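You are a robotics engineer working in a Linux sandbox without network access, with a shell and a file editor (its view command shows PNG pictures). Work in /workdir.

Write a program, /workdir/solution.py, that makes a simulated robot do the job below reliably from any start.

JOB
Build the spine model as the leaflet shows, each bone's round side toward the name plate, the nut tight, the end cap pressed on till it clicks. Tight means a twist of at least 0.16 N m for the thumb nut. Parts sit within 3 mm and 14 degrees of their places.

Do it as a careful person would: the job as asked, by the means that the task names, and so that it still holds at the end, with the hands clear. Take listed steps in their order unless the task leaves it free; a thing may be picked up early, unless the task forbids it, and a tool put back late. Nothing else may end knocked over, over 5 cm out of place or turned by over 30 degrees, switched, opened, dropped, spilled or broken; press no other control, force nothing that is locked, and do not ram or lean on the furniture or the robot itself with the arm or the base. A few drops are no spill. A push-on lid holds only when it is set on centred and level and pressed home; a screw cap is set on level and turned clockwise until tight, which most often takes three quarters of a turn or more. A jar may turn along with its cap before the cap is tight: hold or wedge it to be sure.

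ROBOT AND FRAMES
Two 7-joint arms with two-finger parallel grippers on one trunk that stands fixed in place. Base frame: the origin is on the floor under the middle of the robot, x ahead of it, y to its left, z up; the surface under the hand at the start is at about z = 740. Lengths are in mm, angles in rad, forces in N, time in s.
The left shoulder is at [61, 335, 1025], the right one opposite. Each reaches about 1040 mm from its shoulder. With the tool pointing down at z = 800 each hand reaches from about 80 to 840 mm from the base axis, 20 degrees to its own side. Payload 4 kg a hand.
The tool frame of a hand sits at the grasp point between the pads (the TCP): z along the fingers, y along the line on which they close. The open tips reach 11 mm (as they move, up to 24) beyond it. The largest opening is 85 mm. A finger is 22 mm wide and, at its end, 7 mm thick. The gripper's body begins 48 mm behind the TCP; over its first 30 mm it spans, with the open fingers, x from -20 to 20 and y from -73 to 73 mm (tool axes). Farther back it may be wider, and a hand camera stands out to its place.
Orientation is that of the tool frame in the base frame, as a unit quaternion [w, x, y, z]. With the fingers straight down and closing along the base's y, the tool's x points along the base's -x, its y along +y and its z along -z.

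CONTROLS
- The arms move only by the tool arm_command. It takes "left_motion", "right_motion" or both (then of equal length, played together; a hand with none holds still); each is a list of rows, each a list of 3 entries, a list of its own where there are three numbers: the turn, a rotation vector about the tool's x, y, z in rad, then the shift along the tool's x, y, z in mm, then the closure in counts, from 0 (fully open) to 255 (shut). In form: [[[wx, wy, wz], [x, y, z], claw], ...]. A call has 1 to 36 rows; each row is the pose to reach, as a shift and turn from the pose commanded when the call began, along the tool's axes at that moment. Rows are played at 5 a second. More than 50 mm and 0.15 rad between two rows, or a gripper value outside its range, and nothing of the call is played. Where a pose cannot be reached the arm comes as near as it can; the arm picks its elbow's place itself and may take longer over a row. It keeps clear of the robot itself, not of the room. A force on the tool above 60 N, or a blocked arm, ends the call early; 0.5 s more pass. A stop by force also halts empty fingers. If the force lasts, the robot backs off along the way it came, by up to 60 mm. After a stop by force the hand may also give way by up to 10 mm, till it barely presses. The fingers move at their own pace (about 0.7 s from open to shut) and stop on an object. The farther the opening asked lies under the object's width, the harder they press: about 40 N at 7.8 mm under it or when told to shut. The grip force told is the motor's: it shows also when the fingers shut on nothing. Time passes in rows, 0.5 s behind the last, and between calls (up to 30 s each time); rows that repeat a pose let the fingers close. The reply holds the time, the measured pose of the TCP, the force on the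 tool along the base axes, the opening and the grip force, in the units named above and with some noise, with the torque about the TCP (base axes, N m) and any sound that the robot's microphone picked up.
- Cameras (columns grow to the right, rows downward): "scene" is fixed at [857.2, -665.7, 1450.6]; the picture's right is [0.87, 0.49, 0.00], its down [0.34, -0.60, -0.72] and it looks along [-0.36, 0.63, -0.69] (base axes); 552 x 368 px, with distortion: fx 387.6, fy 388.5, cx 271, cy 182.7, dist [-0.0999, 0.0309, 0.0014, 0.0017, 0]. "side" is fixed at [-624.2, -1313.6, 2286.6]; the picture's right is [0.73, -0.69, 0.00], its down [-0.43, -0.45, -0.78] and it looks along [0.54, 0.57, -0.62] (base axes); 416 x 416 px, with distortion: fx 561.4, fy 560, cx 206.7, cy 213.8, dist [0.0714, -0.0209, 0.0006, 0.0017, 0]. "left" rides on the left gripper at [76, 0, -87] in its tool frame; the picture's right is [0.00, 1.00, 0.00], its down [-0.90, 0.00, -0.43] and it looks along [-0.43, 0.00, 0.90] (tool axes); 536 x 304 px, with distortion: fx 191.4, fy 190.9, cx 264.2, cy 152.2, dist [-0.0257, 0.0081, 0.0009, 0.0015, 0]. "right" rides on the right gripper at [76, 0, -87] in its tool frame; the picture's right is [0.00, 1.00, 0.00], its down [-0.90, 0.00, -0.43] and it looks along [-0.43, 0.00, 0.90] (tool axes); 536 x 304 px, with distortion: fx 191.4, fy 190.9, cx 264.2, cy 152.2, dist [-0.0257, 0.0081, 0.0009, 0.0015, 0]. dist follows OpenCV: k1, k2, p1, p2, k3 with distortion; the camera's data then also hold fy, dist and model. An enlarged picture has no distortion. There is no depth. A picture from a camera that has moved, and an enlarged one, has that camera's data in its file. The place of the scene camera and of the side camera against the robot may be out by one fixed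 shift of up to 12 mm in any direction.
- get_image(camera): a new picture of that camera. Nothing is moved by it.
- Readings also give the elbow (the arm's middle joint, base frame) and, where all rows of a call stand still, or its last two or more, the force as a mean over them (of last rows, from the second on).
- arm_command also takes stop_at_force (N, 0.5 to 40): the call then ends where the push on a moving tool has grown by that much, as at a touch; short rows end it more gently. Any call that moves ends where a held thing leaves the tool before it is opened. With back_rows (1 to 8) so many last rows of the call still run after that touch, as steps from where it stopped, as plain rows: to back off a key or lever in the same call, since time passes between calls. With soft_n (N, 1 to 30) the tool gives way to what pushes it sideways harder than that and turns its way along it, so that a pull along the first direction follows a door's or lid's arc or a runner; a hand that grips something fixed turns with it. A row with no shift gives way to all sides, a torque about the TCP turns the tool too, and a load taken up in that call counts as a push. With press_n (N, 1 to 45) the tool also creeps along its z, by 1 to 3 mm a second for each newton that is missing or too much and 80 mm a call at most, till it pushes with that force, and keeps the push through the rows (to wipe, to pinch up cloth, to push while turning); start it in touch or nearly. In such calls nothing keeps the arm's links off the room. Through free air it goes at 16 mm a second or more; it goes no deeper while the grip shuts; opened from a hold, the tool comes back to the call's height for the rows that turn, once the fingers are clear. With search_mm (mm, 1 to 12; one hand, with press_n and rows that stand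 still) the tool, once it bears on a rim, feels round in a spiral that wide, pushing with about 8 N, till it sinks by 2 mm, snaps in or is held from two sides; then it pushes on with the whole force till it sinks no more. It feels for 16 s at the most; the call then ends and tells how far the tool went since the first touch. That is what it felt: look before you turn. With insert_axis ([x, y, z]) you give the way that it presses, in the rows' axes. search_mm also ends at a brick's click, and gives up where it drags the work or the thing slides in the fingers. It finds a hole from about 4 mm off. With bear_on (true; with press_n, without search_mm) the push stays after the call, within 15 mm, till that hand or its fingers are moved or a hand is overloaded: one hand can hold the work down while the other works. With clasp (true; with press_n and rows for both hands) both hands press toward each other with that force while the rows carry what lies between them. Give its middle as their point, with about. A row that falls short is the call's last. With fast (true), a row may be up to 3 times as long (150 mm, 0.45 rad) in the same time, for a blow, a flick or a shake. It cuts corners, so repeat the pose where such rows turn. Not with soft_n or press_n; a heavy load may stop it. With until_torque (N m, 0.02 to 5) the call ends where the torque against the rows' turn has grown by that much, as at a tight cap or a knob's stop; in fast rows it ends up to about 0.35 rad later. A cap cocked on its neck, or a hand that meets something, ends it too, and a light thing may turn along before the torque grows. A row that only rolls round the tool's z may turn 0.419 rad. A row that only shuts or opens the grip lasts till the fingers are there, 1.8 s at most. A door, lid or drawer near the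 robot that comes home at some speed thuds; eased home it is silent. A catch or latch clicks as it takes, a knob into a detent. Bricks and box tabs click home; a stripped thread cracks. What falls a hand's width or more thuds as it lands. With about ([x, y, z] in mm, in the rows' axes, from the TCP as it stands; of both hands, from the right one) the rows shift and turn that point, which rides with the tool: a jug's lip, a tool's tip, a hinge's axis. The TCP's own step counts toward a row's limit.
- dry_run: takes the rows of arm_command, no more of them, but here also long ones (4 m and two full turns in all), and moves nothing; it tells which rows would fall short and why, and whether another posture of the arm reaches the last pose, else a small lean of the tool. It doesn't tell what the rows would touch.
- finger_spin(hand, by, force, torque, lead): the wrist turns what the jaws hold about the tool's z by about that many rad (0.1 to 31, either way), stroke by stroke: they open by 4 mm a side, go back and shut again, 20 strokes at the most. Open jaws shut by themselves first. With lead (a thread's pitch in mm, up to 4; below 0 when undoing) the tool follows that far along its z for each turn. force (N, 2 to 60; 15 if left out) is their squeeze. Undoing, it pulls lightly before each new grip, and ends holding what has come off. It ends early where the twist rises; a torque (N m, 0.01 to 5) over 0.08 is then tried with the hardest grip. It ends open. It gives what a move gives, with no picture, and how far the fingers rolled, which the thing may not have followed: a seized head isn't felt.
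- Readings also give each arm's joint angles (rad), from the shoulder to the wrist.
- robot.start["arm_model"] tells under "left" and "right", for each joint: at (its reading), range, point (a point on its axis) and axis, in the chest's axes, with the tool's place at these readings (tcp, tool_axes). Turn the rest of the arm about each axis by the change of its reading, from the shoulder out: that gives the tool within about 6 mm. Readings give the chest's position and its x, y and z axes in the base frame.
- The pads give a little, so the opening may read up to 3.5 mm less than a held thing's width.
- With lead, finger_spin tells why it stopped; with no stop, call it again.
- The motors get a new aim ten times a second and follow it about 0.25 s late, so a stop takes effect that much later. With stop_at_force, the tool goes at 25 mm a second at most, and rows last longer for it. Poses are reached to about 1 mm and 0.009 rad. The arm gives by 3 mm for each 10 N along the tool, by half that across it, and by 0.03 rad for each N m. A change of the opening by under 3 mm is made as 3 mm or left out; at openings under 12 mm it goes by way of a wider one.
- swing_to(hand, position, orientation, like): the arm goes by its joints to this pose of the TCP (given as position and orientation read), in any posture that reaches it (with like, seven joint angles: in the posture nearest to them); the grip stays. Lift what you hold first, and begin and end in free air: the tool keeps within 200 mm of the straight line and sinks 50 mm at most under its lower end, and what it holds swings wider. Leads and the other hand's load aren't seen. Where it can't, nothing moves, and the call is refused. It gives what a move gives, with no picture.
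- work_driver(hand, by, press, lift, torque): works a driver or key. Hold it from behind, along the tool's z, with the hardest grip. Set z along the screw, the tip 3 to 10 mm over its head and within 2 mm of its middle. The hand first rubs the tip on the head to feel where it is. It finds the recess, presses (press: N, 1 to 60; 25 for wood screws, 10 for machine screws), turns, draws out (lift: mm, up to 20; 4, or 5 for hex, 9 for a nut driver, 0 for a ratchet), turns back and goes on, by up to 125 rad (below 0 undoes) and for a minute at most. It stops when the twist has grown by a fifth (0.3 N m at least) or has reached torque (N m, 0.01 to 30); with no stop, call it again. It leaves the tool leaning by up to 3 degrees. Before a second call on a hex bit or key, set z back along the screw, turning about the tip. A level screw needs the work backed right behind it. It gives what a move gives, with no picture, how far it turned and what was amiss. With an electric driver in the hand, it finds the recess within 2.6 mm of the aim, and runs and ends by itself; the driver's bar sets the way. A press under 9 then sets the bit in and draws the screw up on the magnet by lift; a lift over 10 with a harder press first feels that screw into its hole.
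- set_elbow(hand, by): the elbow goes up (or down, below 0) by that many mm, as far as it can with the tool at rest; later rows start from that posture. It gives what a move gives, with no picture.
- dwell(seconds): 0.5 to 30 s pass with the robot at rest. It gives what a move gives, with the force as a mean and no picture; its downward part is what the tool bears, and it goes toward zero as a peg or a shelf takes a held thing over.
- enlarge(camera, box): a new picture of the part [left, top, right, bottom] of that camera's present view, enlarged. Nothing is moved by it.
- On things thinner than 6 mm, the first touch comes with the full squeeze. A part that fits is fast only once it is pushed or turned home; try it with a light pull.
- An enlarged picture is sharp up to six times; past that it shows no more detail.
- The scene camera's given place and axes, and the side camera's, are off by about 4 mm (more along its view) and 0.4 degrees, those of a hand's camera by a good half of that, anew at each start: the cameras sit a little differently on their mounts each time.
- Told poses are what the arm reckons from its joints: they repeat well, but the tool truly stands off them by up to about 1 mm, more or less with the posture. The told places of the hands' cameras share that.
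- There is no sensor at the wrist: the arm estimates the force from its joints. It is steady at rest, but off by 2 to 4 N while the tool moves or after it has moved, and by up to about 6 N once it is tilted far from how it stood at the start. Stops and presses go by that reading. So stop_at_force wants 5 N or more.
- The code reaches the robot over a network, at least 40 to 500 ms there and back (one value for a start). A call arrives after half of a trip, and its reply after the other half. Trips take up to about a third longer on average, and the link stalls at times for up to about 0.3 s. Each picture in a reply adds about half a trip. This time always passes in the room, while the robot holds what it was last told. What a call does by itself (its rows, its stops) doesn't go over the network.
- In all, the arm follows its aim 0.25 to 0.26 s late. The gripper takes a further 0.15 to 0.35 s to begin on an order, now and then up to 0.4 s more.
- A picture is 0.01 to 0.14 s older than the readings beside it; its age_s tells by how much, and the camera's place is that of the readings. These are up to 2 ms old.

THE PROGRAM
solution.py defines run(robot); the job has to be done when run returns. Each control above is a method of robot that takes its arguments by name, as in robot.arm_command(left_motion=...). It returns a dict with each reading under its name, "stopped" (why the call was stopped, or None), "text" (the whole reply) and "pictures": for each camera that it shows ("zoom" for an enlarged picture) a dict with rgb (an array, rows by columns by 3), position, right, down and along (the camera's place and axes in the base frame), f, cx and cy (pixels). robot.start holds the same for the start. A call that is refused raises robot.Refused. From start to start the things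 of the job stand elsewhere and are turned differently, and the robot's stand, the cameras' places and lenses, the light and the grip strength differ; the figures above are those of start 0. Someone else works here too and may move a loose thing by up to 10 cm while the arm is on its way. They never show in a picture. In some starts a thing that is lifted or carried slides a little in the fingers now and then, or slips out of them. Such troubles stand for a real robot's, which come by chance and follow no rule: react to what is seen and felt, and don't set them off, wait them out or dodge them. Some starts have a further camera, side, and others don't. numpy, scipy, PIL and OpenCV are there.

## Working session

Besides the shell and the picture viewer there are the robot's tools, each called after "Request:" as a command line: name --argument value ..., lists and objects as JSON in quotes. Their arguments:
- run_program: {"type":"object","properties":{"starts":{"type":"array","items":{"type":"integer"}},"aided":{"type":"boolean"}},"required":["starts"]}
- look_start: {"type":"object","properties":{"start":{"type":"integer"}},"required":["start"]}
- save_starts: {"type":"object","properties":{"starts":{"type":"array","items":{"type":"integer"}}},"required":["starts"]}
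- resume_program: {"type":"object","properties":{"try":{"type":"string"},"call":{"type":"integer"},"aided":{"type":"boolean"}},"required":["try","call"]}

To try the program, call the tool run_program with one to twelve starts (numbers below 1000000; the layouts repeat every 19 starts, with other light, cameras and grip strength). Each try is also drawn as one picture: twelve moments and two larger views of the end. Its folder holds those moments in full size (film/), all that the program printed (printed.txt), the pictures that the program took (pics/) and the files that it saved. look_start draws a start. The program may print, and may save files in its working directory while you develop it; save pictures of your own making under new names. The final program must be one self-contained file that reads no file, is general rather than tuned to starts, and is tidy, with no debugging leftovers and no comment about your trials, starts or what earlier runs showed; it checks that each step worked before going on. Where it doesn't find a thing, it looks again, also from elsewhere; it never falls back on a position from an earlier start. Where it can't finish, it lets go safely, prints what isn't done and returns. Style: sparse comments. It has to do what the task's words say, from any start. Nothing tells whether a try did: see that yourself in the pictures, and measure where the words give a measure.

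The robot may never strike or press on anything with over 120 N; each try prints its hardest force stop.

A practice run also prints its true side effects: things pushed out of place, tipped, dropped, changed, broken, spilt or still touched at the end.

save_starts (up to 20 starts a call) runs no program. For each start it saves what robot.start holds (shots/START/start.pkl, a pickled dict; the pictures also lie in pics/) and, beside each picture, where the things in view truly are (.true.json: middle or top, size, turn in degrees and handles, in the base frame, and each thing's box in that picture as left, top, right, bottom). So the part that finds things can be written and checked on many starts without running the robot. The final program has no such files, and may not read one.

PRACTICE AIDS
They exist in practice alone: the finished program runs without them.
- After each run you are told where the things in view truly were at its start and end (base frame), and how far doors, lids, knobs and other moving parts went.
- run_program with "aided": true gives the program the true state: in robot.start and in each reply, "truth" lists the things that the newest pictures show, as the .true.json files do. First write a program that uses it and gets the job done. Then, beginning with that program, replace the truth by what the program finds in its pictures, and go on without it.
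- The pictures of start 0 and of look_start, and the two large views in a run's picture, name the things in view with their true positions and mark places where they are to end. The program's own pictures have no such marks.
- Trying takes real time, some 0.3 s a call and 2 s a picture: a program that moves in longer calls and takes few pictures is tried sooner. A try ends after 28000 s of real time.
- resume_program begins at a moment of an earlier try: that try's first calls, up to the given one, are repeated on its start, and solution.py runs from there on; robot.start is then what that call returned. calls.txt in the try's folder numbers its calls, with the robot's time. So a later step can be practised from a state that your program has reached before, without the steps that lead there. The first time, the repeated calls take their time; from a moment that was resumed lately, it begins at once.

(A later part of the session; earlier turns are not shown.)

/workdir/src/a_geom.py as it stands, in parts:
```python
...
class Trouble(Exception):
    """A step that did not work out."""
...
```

Request:
run_program --starts '[38,46,47,39,40,51]'

```text
start 38: the program ran to its end; ended at 1414 s after 705 calls; force stops 0; side effects: none; picture: runs/026_start38/film.png
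truly, at the start (base frame, mm): sacrum middle [689.0, -113.0, 780.0], turned -104.0 degrees; spinal disc middle [346.0, -101.0, 744.0], turned -173.0 degrees; red-tipped vertebra middle [711.0, 189.0, 764.0], turned 22.0 degrees; spinal disc middle [392.0, -204.0, 744.0], turned 44.0 degrees; yellow-tipped vertebra middle [752.0, -264.0, 764.0], turned -99.0 degrees; spinal disc middle [451.0, -281.0, 750.0], turned -83.0 degrees; green-tipped vertebra middle [573.0, 159.0, 764.0], turned 180.0 degrees; spinal disc middle [443.0, 23.0, 749.0], turned 121.0 degrees; blue-tipped vertebra middle [436.0, 171.0, 755.0], turned -28.0 degrees; spinal disc middle [521.0, -222.0, 753.0], turned -80.0 degrees; purple-tipped vertebra middle [636.0, 351.0, 764.0], turned -90.0 degrees; spinal disc middle [552.0, -293.0, 753.0], turned -62.0 degrees; steel collar middle [756.0, -161.0, 753.0], turned -145.0 degrees; thumb nut middle [731.0, 39.0, 755.0], turned 15.0 degrees; end cap middle [735.0, 83.0, 757.0], turned 32.0 degrees; spine stand middle [560.0, 17.0, 892.0], turned -90.0 degrees
truly, at the end (base frame, mm): sacrum middle [560.0, 17.0, 794.0], turned -89.0 degrees; spinal disc middle [552.0, 17.0, 827.0], turned -89.0 degrees; red-tipped vertebra middle [576.0, 17.0, 847.0], turned -90.0 degrees; spinal disc middle [552.0, 17.0, 861.0], turned 90.0 degrees; yellow-tipped vertebra middle [576.0, 17.0, 881.0], turned -89.0 degrees; spinal disc middle [552.0, 17.0, 997.0], turned 90.0 degrees; green-tipped vertebra middle [575.0, 17.0, 915.0], turned -90.0 degrees; spinal disc middle [552.0, 17.0, 963.0], turned -90.0 degrees; blue-tipped vertebra middle [576.0, 17.0, 949.0], turned -90.0 degrees; spinal disc middle [552.0, 17.0, 929.0], turned -90.0 degrees; purple-tipped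 vertebra middle [576.0, 17.0, 982.0], turned -90.0 degrees; spinal disc middle [552.0, 17.0, 895.0], turned 90.0 degrees; steel collar middle [552.0, 17.0, 1006.0], turned -114.0 degrees; thumb nut middle [552.0, 17.0, 1018.0], turned 9.0 degrees; end cap middle [552.0, 17.0, 1035.0], turned 63.0 degrees
calls 705 cpu 103 troubles 4 | The spine model is built.

start 46: the program ran to its end; ended at 1433 s after 782 calls; force stops 0; side effects: none; picture: runs/026_start46/film.png
truly, at the start (base frame, mm): sacrum middle [677.0, -137.0, 780.0], turned -82.0 degrees; spinal disc middle [495.0, -101.0, 753.0], turned 119.0 degrees; red-tipped vertebra middle [703.0, 162.0, 764.0], turned -170.0 degrees; spinal disc middle [390.0, -206.0, 744.0], turned -109.0 degrees; yellow-tipped vertebra middle [670.0, -299.0, 764.0], turned -96.0 degrees; spinal disc middle [469.0, -272.0, 753.0], turned -121.0 degrees; green-tipped vertebra middle [367.0, 197.0, 755.0], turned 87.0 degrees; spinal disc middle [565.0, -118.0, 753.0], turned -94.0 degrees; blue-tipped vertebra middle [572.0, 264.0, 764.0], turned 101.0 degrees; spinal disc middle [565.0, -200.0, 753.0], turned -81.0 degrees; purple-tipped vertebra middle [683.0, 293.0, 764.0], turned -79.0 degrees; spinal disc middle [530.0, -417.0, 744.0], turned -141.0 degrees; steel collar middle [741.0, 62.0, 753.0], turned 87.0 degrees; thumb nut middle [767.0, -82.0, 752.0], turned 120.0 degrees; end cap middle [749.0, 16.0, 757.0], turned -177.0 degrees; spine stand middle [560.0, 17.0, 892.0], turned -90.0 degrees
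truly, at the end (base frame, mm): sacrum middle [560.0, 18.0, 794.0], turned -89.0 degrees; spinal disc middle [552.0, 17.0, 895.0], turned 90.0 degrees; red-tipped vertebra middle [575.0, 18.0, 847.0], turned -90.0 degrees; spinal disc middle [552.0, 17.0, 929.0], turned -90.0 degrees; yellow-tipped vertebra middle [576.0, 18.0, 881.0], turned -90.0 degrees; spinal disc middle [552.0, 17.0, 861.0], turned -90.0 degrees; green-tipped vertebra middle [575.0, 18.0, 915.0], turned -90.0 degrees; spinal disc middle [552.0, 17.0, 827.0], turned -90.0 degrees; blue-tipped vertebra middle [575.0, 17.0, 949.0], turned -90.0 degrees; spinal disc middle [552.0, 17.0, 963.0], turned -90.0 degrees; purple-tipped vertebra middle [576.0, 17.0, 982.0], turned -90.0 degrees; spinal disc middle [552.0, 17.0, 997.0], turned -90.0 degrees; steel collar middle [552.0, 17.0, 1006.0], turned 50.0 degrees; thumb nut middle [552.0, 17.0, 1018.0], turned 130.0 degrees; end cap middle [552.0, 17.0, 1035.0], turned -177.0 degrees
calls 782 cpu 81 troubles 8 | The spine model is built.

start 47: the program ran to its end; ended at 1305 s after 757 calls; force stops 0; side effects: none; picture: runs/026_start47/film.png
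truly, at the start (base frame, mm): sacrum middle [677.0, -187.0, 780.0], turned -82.0 degrees; spinal disc middle [396.0, -97.0, 744.0], turned 97.0 degrees; red-tipped vertebra middle [734.0, 151.0, 764.0], turned -4.0 degrees; spinal disc middle [393.0, -256.0, 744.0], turned 143.0 degrees; yellow-tipped vertebra middle [673.0, -328.0, 764.0], turned -163.0 degrees; spinal disc middle [430.0, -367.0, 744.0], turned -4.0 degrees; green-tipped vertebra middle [426.0, 57.0, 755.0], turned 0.0 degrees; spinal disc middle [531.0, -164.0, 753.0], turned 153.0 degrees; blue-tipped vertebra middle [540.0, 218.0, 764.0], turned 20.0 degrees; spinal disc middle [571.0, -277.0, 753.0], turned 49.0 degrees; purple-tipped vertebra middle [678.0, 261.0, 764.0], turned -80.0 degrees; spinal disc middle [559.0, -459.0, 744.0], turned 134.0 degrees; steel collar middle [704.0, -23.0, 753.0], turned -41.0 degrees; thumb nut middle [743.0, -141.0, 755.0], turned -126.0 degrees; end cap middle [772.0, 14.0, 747.0], turned 92.0 degrees; spine stand middle [560.0, -33.0, 892.0], turned -90.0 degrees
truly, at the end (base frame, mm): sacrum middle [559.0, -33.0, 794.0], turned -91.0 degrees; spinal disc middle [552.0, -33.0, 895.0], turned 90.0 degrees; red-tipped vertebra middle [575.0, -33.0, 847.0], turned -90.0 degrees; spinal disc middle [552.0, -32.0, 997.0], turned 89.0 degrees; yellow-tipped vertebra middle [575.0, -33.0, 881.0], turned -90.0 degrees; spinal disc middle [552.0, -33.0, 963.0], turned -90.0 degrees; green-tipped vertebra middle [575.0, -33.0, 915.0], turned -90.0 degrees; spinal disc middle [552.0, -32.0, 827.0], turned 90.0 degrees; blue-tipped vertebra middle [575.0, -33.0, 949.0], turned -90.0 degrees; spinal disc middle [552.0, -32.0, 861.0], turned 90.0 degrees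; purple-tipped vertebra middle [576.0, -33.0, 982.0], turned -90.0 degrees; spinal disc middle [552.0, -32.0, 929.0], turned -90.0 degrees; steel collar middle [552.0, -33.0, 1006.0], turned -9.0 degrees; thumb nut middle [552.0, -33.0, 1018.0], turned -92.0 degrees; end cap middle [552.0, -33.0, 1035.0], turned 92.0 degrees
calls 757 cpu 75 troubles 10 | The spine model is built.

start 39: the program ran to its end; ended at 1143 s after 616 calls; force stops 0; side effects: none; picture: runs/026_start39/film.png
truly, at the start (base frame, mm): sacrum middle [716.0, -257.0, 780.0], turned 172.0 degrees; spinal disc middle [458.0, 48.0, 753.0], turned -51.0 degrees; red-tipped vertebra middle [688.0, 142.0, 764.0], turned 83.0 degrees; spinal disc middle [495.0, -418.0, 753.0], turned 159.0 degrees; yellow-tipped vertebra middle [678.0, -365.0, 764.0], turned -83.0 degrees; spinal disc middle [308.0, -364.0, 744.0], turned -25.0 degrees; green-tipped vertebra middle [344.0, 132.0, 755.0], turned 144.0 degrees; spinal disc middle [441.0, -127.0, 744.0], turned 67.0 degrees; blue-tipped vertebra middle [334.0, -157.0, 755.0], turned 135.0 degrees; spinal disc middle [533.0, -304.0, 753.0], turned -105.0 degrees; purple-tipped vertebra middle [652.0, 245.0, 764.0], turned 85.0 degrees; spinal disc middle [569.0, -410.0, 753.0], turned 67.0 degrees; steel collar middle [666.0, -31.0, 753.0], turned 149.0 degrees; thumb nut middle [738.0, -40.0, 755.0], turned -39.0 degrees; end cap middle [693.0, -98.0, 757.0], turned -101.0 degrees; spine stand middle [560.0, -83.0, 892.0], turned -90.0 degrees
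truly, at the end (base frame, mm): sacrum middle [560.0, -82.0, 794.0], turned -89.0 degrees; spinal disc middle [552.0, -83.0, 997.0], turned -90.0 degrees; red-tipped vertebra middle [575.0, -83.0, 847.0], turned -90.0 degrees; spinal disc middle [552.0, -83.0, 827.0], turned 91.0 degrees; yellow-tipped vertebra middle [575.0, -83.0, 881.0], turned -90.0 degrees; spinal disc middle [552.0, -83.0, 929.0], turned -89.0 degrees; green-tipped vertebra middle [576.0, -83.0, 915.0], turned -90.0 degrees; spinal disc middle [552.0, -83.0, 963.0], turned 90.0 degrees; blue-tipped vertebra middle [576.0, -83.0, 949.0], turned -90.0 degrees; spinal disc middle [552.0, -83.0, 895.0], turned -90.0 degrees; purple-tipped vertebra middle [575.0, -83.0, 982.0], turned -89.0 degrees; spinal disc middle [552.0, -83.0, 861.0], turned 90.0 degrees; steel collar middle [552.0, -83.0, 1006.0], turned 149.0 degrees; thumb nut middle [552.0, -83.0, 1018.0], turned -32.0 degrees; end cap middle [552.0, -83.0, 1035.0], turned -99.0 degrees
calls 616 cpu 61 troubles 2 | The spine model is built.

start 40: the program ran to its end; ended at 1247 s after 661 calls; force stops 0; side effects: none; picture: runs/026_start40/film.png
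truly, at the start (base frame, mm): sacrum middle [677.0, -237.0, 780.0], turned -82.0 degrees; spinal disc middle [580.0, 33.0, 753.0], turned -92.0 degrees; red-tipped vertebra middle [722.0, 46.0, 764.0], turned 129.0 degrees; spinal disc middle [433.0, -304.0, 744.0], turned 173.0 degrees; yellow-tipped vertebra middle [707.0, -375.0, 764.0], turned 121.0 degrees; spinal disc middle [336.0, -418.0, 744.0], turned -109.0 degrees; green-tipped vertebra middle [449.0, 189.0, 761.0], turned 179.0 degrees; spinal disc middle [558.0, -204.0, 753.0], turned 130.0 degrees; blue-tipped vertebra middle [398.0, 92.0, 755.0], turned 93.0 degrees; spinal disc middle [565.0, -300.0, 753.0], turned -81.0 degrees; purple-tipped vertebra middle [681.0, 220.0, 764.0], turned 176.0 degrees; spinal disc middle [549.0, -399.0, 753.0], turned 56.0 degrees; steel collar middle [695.0, -51.0, 753.0], turned 147.0 degrees; thumb nut middle [754.0, -196.0, 755.0], turned 107.0 degrees; end cap middle [752.0, -69.0, 757.0], turned 147.0 degrees; spine stand middle [560.0, -83.0, 892.0], turned -90.0 degrees
truly, at the end (base frame, mm): sacrum middle [560.0, -83.0, 794.0], turned -90.0 degrees; spinal disc middle [553.0, -83.0, 861.0], turned -90.0 degrees; red-tipped vertebra middle [576.0, -83.0, 847.0], turned -90.0 degrees; spinal disc middle [552.0, -83.0, 929.0], turned 90.0 degrees; yellow-tipped vertebra middle [575.0, -83.0, 881.0], turned -90.0 degrees; spinal disc middle [552.0, -83.0, 895.0], turned 90.0 degrees; green-tipped vertebra middle [575.0, -83.0, 915.0], turned -90.0 degrees; spinal disc middle [552.0, -83.0, 997.0], turned 90.0 degrees; blue-tipped vertebra middle [576.0, -83.0, 949.0], turned -90.0 degrees; spinal disc middle [552.0, -83.0, 963.0], turned -90.0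 degrees; purple-tipped vertebra middle [576.0, -83.0, 982.0], turned -90.0 degrees; spinal disc middle [552.0, -83.0, 827.0], turned 90.0 degrees; steel collar middle [552.0, -83.0, 1006.0], turned 147.0 degrees; thumb nut middle [552.0, -83.0, 1018.0], turned 81.0 degrees; end cap middle [552.0, -83.0, 1035.0], turned 147.0 degrees
calls 661 cpu 64 troubles 2 | The spine model is built.

start 51: the program ran to its end; ended at 1149 s after 556 calls; force stops 0; side effects: none; picture: runs/026_start51/film.png
truly, at the start (base frame, mm): sacrum middle [740.0, -256.0, 780.0], turned 114.0 degrees; spinal disc middle [416.0, -139.0, 744.0], turned 123.0 degrees; red-tipped vertebra middle [639.0, 59.0, 764.0], turned -86.0 degrees; spinal disc middle [495.0, -350.0, 753.0], turned -97.0 degrees; yellow-tipped vertebra middle [754.0, -415.0, 764.0], turned -125.0 degrees; spinal disc middle [458.0, -468.0, 753.0], turned 20.0 degrees; green-tipped vertebra middle [485.0, 149.0, 764.0], turned 169.0 degrees; spinal disc middle [605.0, -262.0, 753.0], turned 103.0 degrees; blue-tipped vertebra middle [455.0, 19.0, 762.0], turned -101.0 degrees; spinal disc middle [565.0, -350.0, 753.0], turned -81.0 degrees; purple-tipped vertebra middle [738.0, 64.0, 764.0], turned 177.0 degrees; spinal disc middle [524.0, -451.0, 753.0], turned -5.0 degrees; steel collar middle [659.0, -254.0, 753.0], turned -97.0 degrees; thumb nut middle [757.0, -139.0, 755.0], turned -30.0 degrees; end cap middle [759.0, -90.0, 757.0], turned -141.0 degrees; spine stand middle [560.0, -133.0, 892.0], turned -90.0 degrees
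truly, at the end (base frame, mm): sacrum middle [559.0, -132.0, 794.0], turned -89.0 degrees; spinal disc middle [552.0, -132.0, 827.0], turned 89.0 degrees; red-tipped vertebra middle [576.0, -133.0, 847.0], turned -90.0 degrees; spinal disc middle [552.0, -132.0, 861.0], turned -90.0 degrees; yellow-tipped vertebra middle [576.0, -133.0, 881.0], turned -90.0 degrees; spinal disc middle [553.0, -132.0, 997.0], turned -90.0 degrees; green-tipped vertebra middle [576.0, -133.0, 915.0], turned -90.0 degrees; spinal disc middle [552.0, -133.0, 895.0], turned 91.0 degrees; blue-tipped vertebra middle [576.0, -133.0, 949.0], turned -91.0 degrees; spinal disc middle [552.0, -132.0, 963.0], turned -90.0 degrees; purple-tipped vertebra middle [576.0, -133.0, 982.0], turned -90.0 degrees; spinal disc middle [552.0, -133.0, 929.0], turned 90.0 degrees; steel collar middle [552.0, -133.0, 1006.0], turned -75.0 degrees; thumb nut middle [552.0, -133.0, 1018.0], turned 7.0 degrees; end cap middle [552.0, -133.0, 1035.0], turned -111.0 degrees
calls 556 cpu 55 troubles 1 | The spine model is built.
```

```bash
cd /workdir && rm -rf bak/v3; cp -r src bak/v3; cat > dev/tr.sh <<'E'
#!/bin/bash
# troubles of tries, each with the pick before it
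for d in /workdir/runs/$1*; do echo "== $(basename $d)"; awk '/PICK/{p=$0;next} /Trouble|slipped|SHORT|HEARD|STOP|pressed|spin|check_ro|Traceback/{if(p&&!/spin|pressed|snap/)print p;p="";print}' $d/log.txt | sed 's/-tipped vertebra//; s/; the commanded pose is now the measured one//; s/stopped in row//' | grep -v "^Trouble.*held thing" | cut -c1-${2:-125} | uniq -c | sed 's/^ *1 //'; done
E
chmod +x dev/tr.sh; dev/tr.sh 026
```

```text
== 026_start38
[75|46] PICK sacrum right pitch 45 w 29.6 at (688.4 -112.4 778.7) lean 0 
[114|65] SHORT (0.2 -0.2 3.9) (0.005 -0.001 0.005) F (-4.5 0.8 4.9) q (-0.45 1.33 -1.25 1.62 -2.42 -0.61 -2.26)
[118|67] SHORT (-0.1 0.1 -3.6) (-0.002 -0.001 -0.008) F (-0.8 1 1.9) q (-0.55 1.29 -1.31 1.64 -2.46 -0.7 -2.23)
[135|77] PICK disc right pitch 52 w 47.0 at (346 -101.1 744.5) lean 0 
[173|96] SHORT (0.3 0.1 4.3) (-0.002 -0.004 0.003) F (-2 -0.2 7.5) q (0.71 0.82 -0.37 1.96 -1.25 -0.97 0.59)
[176|98] SHORT (0 -0.5 -3.8) (0.003 0.004 -0.001) F (0.5 -0.5 -0.2) q (0.76 0.73 -0.41 2.03 -1.36 -1 0.6)
[195|108] PICK red left pitch 15 w 50.8 at (711.4 189.1 761.5) lean 0 ASIDE
[208|115] STOP arm_command  3 (left hand): the held thing left the tool
The red slipped out of the fingers.
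[277|158] PICK red right pitch 52 w 50.8 at (707.1 196.9 761.5) lean 0 
[328|179] SHORT (0.5 0.2 4) (0.005 -0.004 0) F (-0.5 1.1 5.9) q (0.95 0.76 -0.01 1.95 -1.33 -0.74 0.54)
[331|181] SHORT (-0.2 -0.6 -3.8) (-0.005 0.007 0.002) F (-0.6 1.4 1) q (1.02 0.66 -0.04 2.02 -1.45 -0.78 0.6)
[390|218] PICK yellow right pitch 52 w 48.6 at (751.8 -263.8 761.5) lean 0 
[402|225] STOP arm_command  3 (right hand): the held thing left the tool
The yellow slipped out of the fingers.
[481|272] PICK yellow right pitch 52 w 48.6 at (745.4 -268.8 761.5) lean 0 
[523|293] SHORT (0.8 0.1 4.3) (0.004 -0.005 0) F (-2.1 1.1 7.3) q (0.68 0.73 -0.42 1.94 -1.36 -0.96 0.72)
[526|295] SHORT (-0.6 -0.4 -3.7) (-0.003 0.004 0.005) F (-0.7 0.7 0.5) q (0.73 0.63 -0.45 2 -1.47 -1 0.75)
[671|371] PICK disc right pitch 30 w 34.0 at (520.7 -222 753.5) lean 0 
Trouble: the disc is not between the fingers.
Trouble: the disc is not where it was seen.
[806|457] PICK blue right pitch 30 w 43.6 at (435.5 171 752.5) lean 0 
[839|475] SHORT (0.3 0.3 3.1) (0.001 0 0) F (-0.9 -1.2 5.8) q (1.24 0.58 0.68 1.61 -0.03 0.65 -0.7)
[841|476] SHORT (-0.5 0.1 -2.8) (0 0 0) F (-0.4 -0.3 2.6) q (1.24 0.59 0.68 1.61 -0.03 0.64 -0.71)
[865|489] PICK disc left pitch 30 w 47.0 at (443 22.8 749.5) lean 13 
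[904|510] SHORT (0 -0.1 3.3) (0.002 0.001 0.003) F (-0.6 3.8 6.1) q (0.57 0.46 -0.3 1.66 0.81 0.79 -1.32)
[908|512] SHORT (0 0.1 -2.8) (0 -0.002 0) F (-0.1 2.3 -0.2) q (0.59 0.37 -0.33 1.65 0.74 0.89 -1.27)
[923|522] PICK purple left pitch 15 w 40.4 at (636 350.8 761.5) lean 0 
[952|540] SHORT (-0.1 -0.1 3.9) (-0.004 0.001 -0.003) F (-1.8 2.1 5.7) q (0.46 0.55 -0.33 1.3 0.38 1.14 -0.87)
[956|542] SHORT (0 0.2 -3) (0 -0.002 0) F (0.5 2.7 1.2) q (0.48 0.5 -0.34 1.23 0.35 1.26 -0.85)
[977|552] PICK disc right pitch 15 w 47.0 at (451.2 -281.6 750.5) lean 19 
[1022|577] SHORT (0.5 -0.2 3.7) (0.005 0.002 0.002) F (-1.4 -0.2 7.3) q (0.6 0.53 -0.2 1.31 0.35 1.06 -0.88)
[1026|579] SHORT (-1 0.3 -3) (0 0 0) F (1.6 0.4 0) q (0.61 0.46 -0.21 1.26 0.34 1.17 -0.86)
[1035|587] PICK steel collar right pitch 30 w 22 at (755.6 -160.4 753.5) lean 0 
[1069|607] SHORT (-0.1 0.3 4.1) (0.001 -0.002 -0.002) F (-0.4 0.6 6.6) q (0.85 0.45 0.07 1.46 0.44 0.89 -1.01)
[1072|609] SHORT (0.4 -0.7 -4.1) (-0.001 -0.002 0.002) F (-1.1 1.6 1) q (0.89 0.38 0.06 1.44 0.43 1 -1.01)
[1086|618] PICK thumb nut right pitch 15 w 29.5 at (730.5 39.5 755.5) lean 0 
[1125|641] SHORT (1.1 -0.6 6.4) (-0.001 0.008 -0.001) F (1.7 2.5 7) q (0.78 0.62 0.11 1.02 0.16 1.38 -1.03)
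[1128|643] SHORT (-1 -0.5 -5.3) (-0.006 0.005 0.001) F (-0.3 2.3 0.4) q (0.8 0.6 0.11 0.9 0.16 1.52 -1.02)
[1138|654] spin 12.566 [551.9, 17.7, 1032.6]
[1201|656] spin 12.566 [552.1, 17.2, 1031.3]
[1262|658] STOP finger_spin the twist at the wrist rose to the torque asked for
[1262|658] spin 12.235 [551.8, 17.3, 1031.7]
[1349|671] PICK end cap right pitch 30 w 14 at (735.2 82.8 757) lean 0 
[1380|690] SHORT (0.3 -0.2 3.3) (0.001 -0.003 0.001) F (-0.5 1.3 5.9) q (0 0.64 -0.7 1.2 -0.06 1.14 1.06)
[1384|692] SHORT (-0.4 -0.4 -3.1) (-0.003 0 0) F (0.2 2.3 0.3) q (-0.04 0.6 -0.71 1.12 -0.08 1.27 1.07)
[1396|698] pressed 15 (551.9 17.6 1067.4) (0 1.1 14.9)
[1396|699] HEARD snap
[1398|699] pressed 25 (552 17.4 1066.3) (-0.8 0.3 24.9)
[1399|700] SHORT (-0.4 0.5 -17.7) (-0.011 0.008 0.006) F (-0.1 2.3 1.1) q (0.51 0.81 -0.4 0.59 0.29 1.78 0.85)
The spine model is built.
== 026_start39
[116|74] PICK disc right pitch 52 w 47.0 at (495.7 -417.2 753.5) lean 0 
[157|95] SHORT (0 -0.2 4.6) (-0.002 -0.005 0.002) F (3.4 2.1 7.1) q (0.32 0.85 -0.66 2.2 -1.01 -1.17 0.54)
[160|97] SHORT (-0.2 -0.1 -3.5) (0.001 0.006 -0.002) F (3.7 1.5 -1) q (0.37 0.74 -0.73 2.29 -1.14 -1.18 0.52)
[179|107] PICK red left pitch 15 w 50.8 at (688.1 142.5 761.5) lean 0 ASIDE
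[202|118] SHORT (0.7 -0.1 3.4) (-0.002 -0.004 0.001) F (-3.5 -0.7 3.5) q (0.47 1.13 0.06 0.87 0.19 1.26 1.06)
[206|120] SHORT (-0.3 0.3 -4) (0.005 0.006 -0.001) F (-0.4 0.4 -1.5) q (0.47 1.07 0.06 0.81 0.19 1.38 1.08)
[215|128] PICK red left pitch 52 w 50.8 at (660.6 97 761.5) lean 0 
[254|149] SHORT (0.3 -0.3 4.3) (-0.001 -0.002 0.002) F (-3.1 0.8 4.8) q (0.98 0.81 -0.1 1.74 -1.57 -0.82 0.79)
[257|151] SHORT (0 0.3 -4.4) (-0.001 0.003 -0.003) F (-1.9 -0.9 -2.9) q (1.03 0.72 -0.14 1.8 -1.64 -0.88 0.81)
Trouble: swing_to was refused: it found no way there; nothing moved.
[384|230] PICK disc right pitch 52 w 34.0 at (533.5 -302.8 753.5) lean 0 
[412|248] SHORT (0 0.1 4.3) (0.005 0.001 -0.001) F (0.6 -0.9 8.4) q (-0.5 0.93 -0.84 1.64 -0.41 0.76 1.81)
[415|250] SHORT (0.1 -0.7 -3.2) (-0.001 0.001 -0.001) F (1.8 1.3 -0.2) q (-0.58 0.87 -0.84 1.61 -0.39 0.88 1.8)
[430|260] PICK green left pitch 52 w 46.4 at (343.8 131.6 752.5) lean 0 
[470|282] SHORT (0.4 -0.2 4.1) (-0.003 -0.002 -0.003) F (-3 1.5 4.7) q (0.99 0.7 -0.09 1.71 -1.7 -0.81 0.97)
[474|284] SHORT (-0.5 -0.2 -3.4) (0 -0.002 0) F (-2.2 2.3 -2.5) q (1.04 0.61 -0.12 1.76 -1.77 -0.89 1)
[538|325] PICK blue left pitch 30 w 43.6 at (333.8 -157.5 752.5) lean 0 
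[578|348] SHORT (0.2 -0.3 4) (0 -0.007 0) F (-1.2 1.8 3.2) q (0.77 0.64 -0.23 1.4 -2.42 -0.92 1.81)
[581|350] SHORT (-0.9 0.5 -3.4) (0.001 0.002 -0.002) F (-2.7 2 -2.2) q (0.78 0.56 -0.27 1.38 -2.44 -1.02 1.82)
[595|359] PICK disc left pitch 58 w 47.0 at (441.8 -126.9 744.5) lean 0 
[626|379] SHORT (0 -0.3 4.1) (-0.001 -0.007 -0.002) F (-3 3.1 5.1) q (1.01 0.63 -0.11 1.73 -1.65 -0.92 0.96)
[629|381] SHORT (0 -0.5 -3.2) (0 0.007 0) F (-0.9 1.6 -1.5) q (1.07 0.55 -0.15 1.77 -1.73 -1 0.99)
[641|390] PICK purple left pitch 15 w 40.4 at (651.4 245.7 761.5) lean 0 
[674|410] SHORT (0.2 -0.2 3.3) (-0.003 -0.003 0) F (-0.6 1.7 4.6) q (0.52 0.8 -0.67 0.95 -2.46 -1.41 2.05)
[677|412] SHORT (0 -0.4 -3.4) (0.004 0.002 0) F (-0.9 2.2 -0.5) q (0.55 0.77 -0.69 0.85 -2.47 -1.54 2.08)
[686|420] PICK disc left pitch 30 w 47.0 at (451.5 47.6 750.4) lean 16 
[717|439] SHORT (0 -0.3 4) (0 -0.005 0.003) F (-1.3 1.4 1.9) q (0.54 0.67 -0.67 1.27 -2.2 -1.18 1.76)
[720|441] SHORT (-0.4 -0.2 -3.3) (-0.001 0.002 -0.002) F (1 2.5 -1.6) q (0.56 0.61 -0.7 1.24 -2.24 -1.28 1.79)
[825|513] spin 12.566 [551.6, -82.5, 1032.0]
[877|515] spin 12.566 [551.6, -82.4, 1031.2]
[938|517] spin 12.566 [551.4, -82.6, 1031.6]
[999|519] STOP finger_spin the twist at the wrist rose to the torque asked for
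[999|519] spin 0.035 [552.6, -82.6, 1033.4]
[1024|532] PICK end cap right pitch 0 w 14 at (693.1 -97.7 757) lean 0 
[1063|558] SHORT (-0.5 -0.2 3.2) (0 -0.002 0) F (1.3 0.8 5.2) q (0.47 0.59 0 0.97 0 1.58 -0.46)
[1064|559] SHORT (0.4 -0.2 -3.2) (-0.002 0.002 0) F (3.1 -0.3 -1.8) q (0.47 0.6 0 0.9 0 1.65 -0.46)
Trouble: the end cap is not to be felt.
[1120|606]   check_rod end ca 0.65/0.69 d (-0.3 -1.7 1.8) (0 0 120) # 154
[1133|611] pressed 15 (552.2 -81.5 1067.8) (1.8 -0.8 15.9)
[1133|612] HEARD snap
[1136|612] pressed 25 (552.1 -81.7 1066.6) (1.6 -3.1 24.6)
[1137|613] SHORT (0.4 0.4 -16.2) (0 0.02 0.004) F (1.6 -0.7 -2.4) q (0.14 0.72 -0.81 0.89 0.49 1.7 2.4)
The spine model is built.
== 026_start40
[148|99] PICK red right pitch 15 w 50.8 at (722.2 45.8 761.5) lean 0 ASIDE
[169|109] SHORT (0 0.5 3.4) (-0.004 0.003 -0.002) F (-0.6 0.5 5.3) q (0.48 1.31 -0.06 0.44 -0.18 1.26 1.12)
[172|111] SHORT (-0.2 -0.5 -3.1) (0.005 -0.006 0.002) F (-1 0.1 1.1) q (0.48 1.25 -0.07 0.42 -0.18 1.35 1.11)
[188|120] PICK red left pitch 52 w 50.8 at (689.1 66.1 761.5) lean 0 
[232|144] SHORT (0.3 0.3 3.4) (0.003 -0.002 -0.002) F (4.1 -3.8 2.2) q (0.98 0.81 -0.1 1.74 -1.56 -0.82 0.79)
[234|145] SHORT (-0.1 0 -3.1) (-0.003 0 0.001) F (5.3 -5.3 -1.8) q (0.98 0.81 -0.1 1.74 -1.55 -0.82 0.78)
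[246|155] PICK disc left pitch 52 w 47.0 at (579 33.2 753.5) lean 0 
[277|173] SHORT (-0.5 0.3 3.4) (0.002 -0.004 0.002) F (3.7 -0.8 2.2) q (1 0.78 -0.06 1.74 -1.63 -0.78 0.86)
[280|175] SHORT (0.5 0.4 -3) (-0.001 0 -0.003) F (6.1 -1.9 -4.3) q (1.06 0.69 -0.1 1.79 -1.7 -0.86 0.89)
[304|187] PICK yellow right pitch 15 w 48.6 at (707.6 -374.3 761.5) lean 0 ASIDE
[331|199] SHORT (0.3 0 3.4) (-0.001 0.001 0) F (-1.7 -0.1 5.7) q (0.1 1.09 0.19 0.98 0.1 1.09 -1.63)
[334|201] SHORT (-1.4 0.2 -3.3) (0.001 -0.003 -0.002) F (0.3 -1 0.4) q (0.1 1.01 0.2 0.96 0.1 1.18 -1.61)
[354|212] PICK yellow right pitch 52 w 48.6 at (707.2 -374.1 761.5) lean 0 
[396|235] SHORT (-0.1 -0.2 3.8) (0.002 0.001 0.002) F (-4 -1.5 7.1) q (0.65 0.61 -0.21 2.18 2.02 0.79 -2.66)
[399|237] SHORT (0.3 0.5 -4.6) (0 0.003 0) F (-2.1 0.3 2.4) q (0.71 0.49 -0.24 2.25 1.88 0.81 -2.59)
[481|282] PICK green left pitch 30 w 46.4 at (448.9 188.3 766.8) lean 20 
[492|288] SHORT (2.2 1.3 4) (-0.002 -0.005 0.002) F (4.5 0 8.8) q (-0.67 0.82 -0.78 2.34 0.08 -0.1 1.75)
[496|290] SHORT (-2 -1.5 -3.9) (-0.001 0.006 0.001) F (1.7 -1.2 -1.4) q (-0.79 0.67 -0.92 2.38 0.05 0.03 1.69)
Trouble: the fingers did not close properly on the green.
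[502|297] PICK green left pitch 30 w 46.4 at (436.9 183.6 762.9) lean 14 
[539|317] SHORT (0 0.1 4.3) (-0.003 0 0.004) F (3.1 -0.2 3.3) q (0.55 0.73 -0.63 1.43 -2.09 -1.03 1.56)
[542|319] SHORT (-0.3 0.6 -4) (0.001 0.002 -0.002) F (4.8 -1 -2.7) q (0.56 0.65 -0.67 1.43 -2.14 -1.11 1.59)
[565|331] PICK disc right pitch 30 w 34.0 at (433.2 -304 744.5) lean 0 
[597|351] SHORT (0 -0.3 3.8) (-0.003 -0.001 -0.002) F (-3.6 0.8 6) q (-0.25 0.7 -0.73 1.5 -0.07 0.91 1.3)
[602|353] SHORT (0.7 0.1 -3.5) (0.001 0.001 0.002) F (-2 0 1.5) q (-0.31 0.64 -0.75 1.44 -0.09 1.04 1.32)
[732|431] PICK purple left pitch 15 w 40.4 at (680.1 219.3 761.5) lean 0 
[766|451] SHORT (0.2 0 2.8) (0 -0.001 0.004) F (2.3 -1.1 2.2) q (1.03 0.73 0.53 1.06 -0.2 1.22 -0.61)
[769|453] SHORT (-0.4 -0.2 -2.8) (0.002 0.002 0) F (1.9 -2.5 -3.3) q (1.05 0.68 0.54 0.98 -0.18 1.35 -0.63)
[794|466] PICK disc right pitch 15 w 34.0 at (558.3 -204 753.5) lean 0 
[821|484] SHORT (0 -0.1 3.2) (-0.002 0 0.002) F (-2.3 -1.7 4.9) q (-0.02 0.59 -0.59 1.27 0.07 1.22 1.08)
[825|486] SHORT (-0.3 0.6 -3.5) (0 0 0) F (-1.5 -0.1 1.5) q (-0.04 0.56 -0.6 1.17 0.06 1.36 1.1)
[843|497] PICK steel collar left pitch 30 w 22 at (693.6 -51.1 753.5) lean 0 
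[874|516] SHORT (0.2 -0.1 3.4) (-0.001 -0.001 -0.003) F (0 0 5) q (0.33 0.57 -0.33 1.31 -0.21 0.9 0.84)
[877|518] SHORT (0.1 0.2 -3.7) (0.001 0.002 0) F (2.7 -0.7 -1.7) q (0.28 0.5 -0.34 1.28 -0.22 1.01 0.84)
[887|527] PICK thumb nut left pitch 45 w 29.5 at (753.4 -196.1 755.5) lean 0 
[914|545] SHORT (-0.1 0.2 3.8) (-0.003 -0.003 0.001) F (-1.4 -1.3 4.8) q (0.03 0.83 -0.69 1.08 -0.31 1.19 1.43)
[917|547] SHORT (-0.4 -0.7 -3.7) (0 0 0) F (-0.4 -0.4 0.1) q (-0.03 0.8 -0.7 1.01 -0.31 1.31 1.43)
[936|561] spin 12.566 [551.9, -82.7, 1031.2]
[987|563] spin 12.566 [552.1, -82.6, 1031.3]
[1048|565] STOP finger_spin the twist at the wrist rose to the torque asked for
[1048|565] spin 12.078 [552.3, -82.9, 1031.0]
[1129|577] PICK end cap right pitch 15 w 14 at (752.4 -69 757) lean 0 
[1155|596] SHORT (0.1 0.2 2.7) (0.002 -0.003 0.001) F (-2.3 -0.9 5.8) q (0.46 0.39 -0.05 1.37 0.09 1.13 -0.28)
[1158|598] SHORT (-0.4 -0.4 -3.2) (0 0.004 -0.002) F (-1.6 -0.7 1.6) q (0.47 0.34 -0.06 1.28 0.09 1.27 -0.27)
[1166|603] SHORT (-0.3 -0.4 3) (0.002 0 0.004) F (-1.9 -0.4 5.5) q (0.46 0.6 -0.01 0.96 0 1.58 -0.46)
[1167|604] SHORT (-0.1 0.8 -3.5) (0.002 0 -0.006) F (-0.1 0.1 -0.2) q (0.46 0.6 0 0.9 0 1.64 -0.47)
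Trouble: the end cap is not to be felt.
[1224|651]   check_rod end ca 0.66/0.65 d (-0.4 1.2 -1) (0 0 -30) # 160
[1236|656] pressed 15 (553.3 -83.5 1067.2) (-2.3 -1.5 15.6)
[1236|657] HEARD snap
[1239|657] pressed 25 (553 -84 1066.2) (-3.6 -2 24.9)
[1240|658] SHORT (0.1 1.2 -16.9) (-0.003 0.015 0.003) F (-1.2 -1.1 0) q (0.22 0.67 -0.56 0.9 0.33 1.66 1.44)
The spine model is built.
== 026_start46
[110|70] PICK disc right pitch 52 w 34.0 at (564.8 -118 753.5) lean 0 
[146|88] SHORT (0.3 -0.3 4.5) (0.001 -0.003 -0.001) F (0.8 0.3 8) q (-0.39 1.21 -1.08 1.63 0.16 0.47 1.32)
[149|90] SHORT (-0.3 0.9 -4) (-0.001 0.001 0.001) F (2.5 2.1 0.6) q (-0.49 1.17 -1.13 1.65 0.15 0.56 1.34)
[164|99] PICK red left pitch 52 w 50.8 at (703.3 162.8 761.5) lean 0 
[207|120] SHORT (0.3 -0.5 4.2) (-0.002 -0.005 0) F (-1.5 0.2 7.3) q (1.1 0.71 0.25 2.04 -1.26 -0.58 0.42)
[210|122] SHORT (-0.6 0.7 -3.9) (-0.001 0.002 -0.003) F (-0.9 -1.8 -1.4) q (1.19 0.61 0.25 2.12 -1.41 -0.62 0.51)
[273|160] PICK yellow left pitch 52 w 48.6 at (671.1 -298.7 761.5) lean 0 
[286|167] SHORT (0.4 0.9 -2) (-0.001 0.006 0) F (-0.8 -1.5 -1.6) q (1.04 1.27 -0.04 0.72 -2.06 -0.86 1.57)
[287|168] SHORT (-0.2 -1.5 2.7) (-0.003 -0.003 -0.001) F (-1.9 -3.1 -1.2) q (1.04 1.27 -0.04 0.72 -2.06 -0.86 1.57)
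[384|224] PICK green left pitch 45 w 46.4 at (367.7 197.1 752.5) lean 0 
[422|244] SHORT (0 -0.3 4.4) (0.001 -0.003 -0.004) F (-1.3 -0.1 8) q (0.13 1.01 -1.32 1.9 -1.31 -1.5 1.1)
[426|246] SHORT (-0.1 0.5 -4.8) (-0.002 -0.002 -0.001) F (0.5 -1.2 -0.5) q (0.15 0.92 -1.39 1.95 -1.42 -1.55 1.06)
[595|346] PICK purple left pitch 15 w 40.4 at (683.4 293.5 761.5) lean 0 
Trouble: the purple is not between the fingers.
[611|358] PICK purple left pitch 15 w 40.4 at (683.2 293.1 761.5) lean 0 
Trouble: the purple is not between the fingers.
[628|370] PICK purple left pitch 15 w 40.4 at (683 293.7 761.5) lean 0 
Trouble: the purple is not between the fingers.
[694|418] PICK purple left pitch 15 w 40.4 at (683.2 293 761.5) lean 0 
Trouble: the purple is not between the fingers.
[710|430] PICK purple left pitch 15 w 40.4 at (683.1 293.3 761.5) lean 0 
Trouble: the purple is not between the fingers.
[728|442] PICK purple left pitch 30 w 40.4 at (683.8 293.1 761.5) lean 0 
[771|464] SHORT (0.3 -0.5 3.4) (-0.002 -0.002 0) F (-2.6 -1.2 5) q (1.17 0.47 0.62 1.64 0.07 0.68 -0.7)
[774|466] SHORT (-0.8 0.4 -2.9) (0.002 0.002 0.001) F (-1.3 -1.6 -2.6) q (1.26 0.38 0.65 1.62 0.13 0.8 -0.75)
[785|475] PICK disc left pitch 45 w 47.0 at (531.3 -416.7 744.5) lean 0 
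[822|497] SHORT (-0.2 -0.1 3.4) (-0.003 -0.003 0) F (-1.4 -1.9 5.4) q (1.47 0.46 0.86 1.84 0.44 0.41 -1.12)
[825|499] SHORT (0.1 0.3 -3.2) (-0.001 0.001 -0.003) F (0.1 -2.1 -0.6) q (1.64 0.36 0.95 1.86 0.5 0.54 -1.17)
[840|509] PICK steel collar left pitch 52 w 22 at (741.4 62.6 753.5) lean 0 
[873|529] SHORT (0 0.1 3.8) (-0.009 -0.006 -0.003) F (-1.2 -1.3 6.7) q (0.42 0.34 0.24 1.96 1.69 -0.71 -1.18)
[876|531] SHORT (-0.1 -0.3 -3.6) (0.01 0.006 0.003) F (0 -1.4 -1.7) q (0.38 0.23 0.28 1.99 1.84 -0.78 -1.28)
[950|575] spin 12.566 [552.2, 16.7, 1033.4]
[1011|577] spin 12.566 [552.0, 16.9, 1033.4]
[1071|579] spin 12.566 [552.5, 16.5, 1031.6]
[1133|581] STOP finger_spin the twist at the wrist rose to the torque asked for
[1133|581] spin 0.035 [552.1, 17.5, 1033.4]
[1164|595] PICK end cap right pitch 15 w 14 at (749.6 15.8 757) lean 0 
[1204|620] SHORT (-0.2 0.2 3.3) (0.002 -0.004 -0.004) F (0.5 0.6 3.9) q (0.63 0.76 0.06 0.66 -0.04 1.72 -0.6)
[1205|621] SHORT (0 -0.6 -3.7) (0.002 0.006 0.006) F (0.3 2.2 -0.2) q (0.62 0.78 0.06 0.55 -0.05 1.81 -0.59)
Trouble: the end cap is not to be felt.
[1268|669]   check_rod end ca 0.66/0.68 d (-1.2 -1 1.9) (0 0 -30) # 186
[1278|673] SHORT (0.1 0.2 3.3) (0.004 0 0.003) F (0.7 0.6 3) q (0.45 0.82 -0.55 0.63 0.4 1.76 1.33)
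[1279|674] SHORT (-0.7 0.4 -3.2) (-0.002 0.001 -0.004) F (0.3 0.5 -1.1) q (0.48 0.83 -0.54 0.54 0.4 1.83 1.34)
Trouble: the end cap is not to be felt.
[1333|719]   check_rod end ca 0.67/0.68 d (-1.8 1.5 -0.9) (0 0 60) # 208
[1343|723] SHORT (0.1 0.4 3.5) (0.001 -0.003 0.002) F (0.1 1.2 3.3) q (0.47 0.81 -0.49 0.63 0.36 1.75 1.34)
[1344|724] SHORT (-0.2 -0.7 -3.4) (-0.001 -0.002 0.003) F (-0.1 2 -1.5) q (0.48 0.82 -0.49 0.55 0.36 1.82 1.36)
Trouble: the end cap is not to be felt.
[1402|769]   check_rod end ca 0.64/0.71 d (-1.4 1.6 -0.2) (0 0 60) # 230
[1418|775] pressed 15 (553.9 16.8 1067.8) (0.6 -0.1 13.8)
[1418|776] HEARD snap
[1421|776] pressed 25 (554.3 16.6 1066.5) (-1.8 0.3 24.4)
[1422|777] SHORT (-0.6 -0.1 -17.1) (0.013 0.017 -0.004) F (-1 0.1 -0.9) q (0.54 0.73 -0.08 0.71 0.05 1.72 1.51)
The spine model is built.
== 026_start47
[154|103] PICK red right pitch 52 w 50.8 at (733.6 153.1 761.5) lean 0 
[193|123] SHORT (0.1 -0.4 4) (0 -0.008 0.001) F (-0.2 -0.4 4.1) q (0.62 0.77 -0.39 2.07 -1.17 -0.97 0.52)
[196|125] SHORT (0.6 0.8 -3.5) (0.001 0.012 -0.002) F (0.6 -1 -2.3) q (0.68 0.67 -0.42 2.14 -1.3 -0.99 0.56)
[282|181] PICK yellow right pitch 52 w 48.6 at (673.8 -327.4 761.5) lean 0 
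[316|200] SHORT (0 -0.3 4.1) (-0.002 -0.008 0.001) F (-1 0.4 5.7) q (0.5 0.73 -0.57 2.06 -1.25 -1.04 0.67)
[319|202] SHORT (0.9 0.3 -3.3) (0 0.009 0) F (1.2 0.2 -2.2) q (0.55 0.62 -0.61 2.11 -1.38 -1.06 0.7)
[335|212] PICK disc right pitch 52 w 34.0 at (395.1 -96.3 744.5) lean 0 
[365|230] SHORT (0.5 -0.1 4.4) (0.005 -0.005 0.002) F (2.9 -0.8 8.1) q (-0.39 0.91 -0.82 1.66 -0.48 0.66 1.8)
[369|232] SHORT (-0.3 0.1 -4) (-0.004 0.007 -0.004) F (0 1.1 1) q (-0.48 0.85 -0.82 1.64 -0.46 0.78 1.78)
[430|271] PICK disc right pitch 30 w 47.0 at (558.9 -458.1 744.5) lean 0 
[463|291] SHORT (0.4 -0.2 4.3) (0 -0.003 0) F (1.8 -0.4 5.8) q (0.31 0.56 -0.63 1.7 -2.13 -0.85 1.66)
[466|293] SHORT (-0.2 -0.3 -4.3) (0 -0.002 0) F (0.1 -0.6 -0.9) q (0.3 0.47 -0.69 1.7 -2.22 -0.93 1.72)
[491|306] PICK blue left pitch 30 w 43.6 at (539.6 218.4 761.5) lean 0 
[521|325] SHORT (-0.1 -0.2 3.8) (0.001 -0.002 -0.003) F (1.4 -0.9 4.7) q (0.42 0.65 -0.69 1.54 -2.11 -1 1.64)
[524|327] SHORT (-0.2 0.7 -3.8) (0 0.002 0) F (-0.8 -0.9 -3.3) q (0.41 0.56 -0.74 1.53 -2.18 -1.08 1.68)
[592|371] PICK purple left pitch 15 w 40.4 at (677 262.1 761.5) lean 0 
      3 Trouble: the purple does not sit in the fingers as it should.
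[636|408] PICK purple left pitch 15 w 40.4 at (677.1 262.2 761.5) lean 0 
      3 Trouble: the purple does not sit in the fingers as it should.
[677|437] SHORT (1 -0.7 3.7) (0 0 0.001) F (0.2 -2.4 5.6) q (0.25 0.95 -0.05 1.3 0.39 0.87 1.57)
[680|439] SHORT (-0.7 0.4 -3.4) (0 0 0.001) F (1.2 0.6 -0.3) q (0.24 0.87 -0.08 1.27 0.38 0.98 1.6)
[687|446] PICK purple left pitch 15 w 40.4 at (678.1 261.5 761.5) lean 0 
      3 Trouble: the purple does not sit in the fingers as it should.
[727|475] SHORT (1.2 -1.2 2.7) (0.001 -0.003 -0.004) F (0 -0.7 4.8) q (-0.13 0.88 -0.43 1.59 0.72 0.56 2.44)
[731|477] SHORT (-2 1.3 -2.7) (-0.001 -0.001 0.004) F (0.3 -0.4 -0.2) q (-0.18 0.79 -0.52 1.56 0.65 0.69 2.5)
[737|484] PICK purple left pitch 45 w 40.4 at (679.2 260.5 761.5) lean 0 
[771|504] SHORT (0.2 0.2 3.4) (0 0 0.001) F (-1.5 -1.3 4.3) q (0.5 0.58 -0.67 1.71 -1.78 -1.01 1.29)
[774|506] SHORT (-0.5 0.2 -3.7) (0 0 0) F (0 -0.9 -3) q (0.52 0.49 -0.72 1.73 -1.87 -1.07 1.33)
[794|518] PICK disc right pitch 30 w 34.0 at (392 -255.6 744.5) lean 0 
[819|536] SHORT (0.3 0.4 3.4) (0.003 0.001 0.001) F (1.7 -0.6 7.9) q (-0.12 0.63 -0.7 1.35 -0.09 1.05 1.17)
[822|538] SHORT (-0.3 -0.8 -2.9) (0 0.001 -0.003) F (1.3 -1.6 -1.5) q (-0.18 0.58 -0.72 1.28 -0.12 1.18 1.18)
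[908|606] spin 12.566 [551.8, -32.0, 1031.1]
[960|608] spin 12.566 [551.4, -31.7, 1031.4]
[1019|610] spin 12.566 [551.6, -31.9, 1032.4]
[1079|612] STOP finger_spin the twist at the wrist rose to the torque asked for
[1079|612] spin 0.035 [551.8, -32.2, 1033.0]
[1104|625] PICK end cap right pitch 63 w 14 at (767.4 15.4 748.5) lean 78 ASIDE
[1124|635] SHORT (0.5 0.4 4.5) (-0.004 0 -0.001) F (-1.2 -2.8 5.9) q (0.76 1.08 0.12 1.05 0.33 0.68 -0.95)
[1127|637] SHORT (-0.9 -0.5 -4.9) (0.004 0 -0.001) F (1.4 0.1 -2.2) q (0.76 1 0.1 1.03 0.31 0.76 -0.91)
[1134|644] PICK end cap right pitch 134 w 14 at (697.3 87.4 756.2) lean 89 ASIDE
[1162|658] SHORT (0.1 -0.3 3.4) (0.005 0.002 0.002) F (0.3 1.9 5.9) q (0.31 1.24 0.04 0.87 2.19 -1.02 -1.35)
[1165|660] SHORT (-0.2 0.2 -3.7) (-0.009 -0.002 0.001) F (3 1 0.6) q (0.33 1.15 0.08 0.88 2.21 -1.07 -1.42)
[1190|672] PICK end cap left pitch 30 w 14 at (698 85.5 756.2) lean 88 
[1220|692] SHORT (-0.9 -0.4 3.8) (0.001 0.002 0.001) F (-2.5 -0.4 6) q (0.96 0.64 0.08 1.07 0.48 1.36 1.64)
[1223|694] SHORT (0.8 0.8 -4.1) (-0.001 0.004 -0.002) F (0.2 -0.5 -1.8) q (1 0.62 0.07 0.97 0.48 1.5 1.66)
[1231|699] SHORT (-0.4 -0.4 2.8) (0 -0.004 -0.002) F (-0.1 -1.5 3.7) q (0.63 0.8 -0.02 0.58 0.02 1.76 1.46)
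[1232|700] SHORT (0.1 0.4 -3.5) (0 0.004 -0.002) F (-0.1 -1 -0.2) q (0.62 0.83 -0.02 0.47 0.02 1.85 1.46)
Trouble: the end cap is not to be felt.
[1274|744]   check_rod end ca 0.69/0.61 d (0.3 0.2 -0.2) (0 0 -30) # 196
[1295|752] pressed 15 (551.5 -31.4 1067.5) (1.1 -2 15.3)
[1295|753] HEARD snap
[1297|753] pressed 25 (551 -31.8 1066.3) (0.7 -3.9 24.1)
[1298|754] SHORT (0.6 0.2 -17.4) (-0.01 0.018 0.002) F (0.6 1.6 0.8) q (0.43 0.71 -0.3 0.76 0.19 1.7 2.5)
The spine model is built.
== 026_start51
[77|47] PICK sacrum right pitch 45 w 29.6 at (740.5 -255.8 778.7) lean 0 
Trouble: the sacrum did not go down the rod.
[454|250] PICK green left pitch 30 w 46.4 at (483.9 149.8 761.5) lean 0 
[498|273] SHORT (0 0.2 2.9) (-0.007 0 0.001) F (1.9 1.9 3.9) q (0.87 0.73 -0.17 1.34 -2.36 -0.87 1.74)
[501|275] SHORT (-0.4 -0.4 -3.6) (0.003 0.002 -0.003) F (2 0.1 -2.6) q (0.89 0.65 -0.2 1.34 -2.38 -0.96 1.75)
[680|378] PICK purple left pitch 15 w 40.4 at (736.7 64 761.5) lean 0 
[716|398] SHORT (-0.1 0.2 3.3) (-0.001 -0.005 -0.004) F (0.3 0.8 4.3) q (1.06 0.83 0.57 0.87 -0.26 1.32 -0.64)
[720|400] SHORT (0.1 -0.4 -3.5) (0.002 0.002 0.002) F (1.7 0.6 0.3) q (1.06 0.79 0.58 0.78 -0.24 1.44 -0.66)
[744|412] PICK disc right pitch 15 w 45.4 at (457.6 -467.7 752.6) lean 20 
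[786|436] SHORT (-0.4 0.1 3.5) (-0.002 -0.003 0.001) F (0.8 0.5 6.1) q (-0.04 0.4 -0.55 1.56 0.2 0.93 0)
[789|438] SHORT (0.5 -0.5 -3.1) (0 0 0) F (2.1 0.3 1.5) q (-0.08 0.33 -0.56 1.5 0.15 1.06 0.04)
[893|508] spin 12.566 [552.1, -132.4, 1030.8]
[945|510] spin 12.566 [552.3, -132.3, 1031.0]
[1007|512] STOP finger_spin the twist at the wrist rose to the torque asked for
[1007|512] spin 12.165 [552.2, -132.2, 1031.9]
[1131|549] pressed 15 (552.4 -131.9 1067.6) (1.4 0.3 14.8)
[1131|550] HEARD snap
[1133|550] pressed 25 (552.4 -132.4 1066.2) (-1.5 -1.3 25)
[1134|551] SHORT (-0.7 -0.1 -16) (0 0.01 0.006) F (1.8 1.6 0.4) q (0.31 0.55 -0.13 1.03 0.06 1.58 -0.42)
The spine model is built.
```

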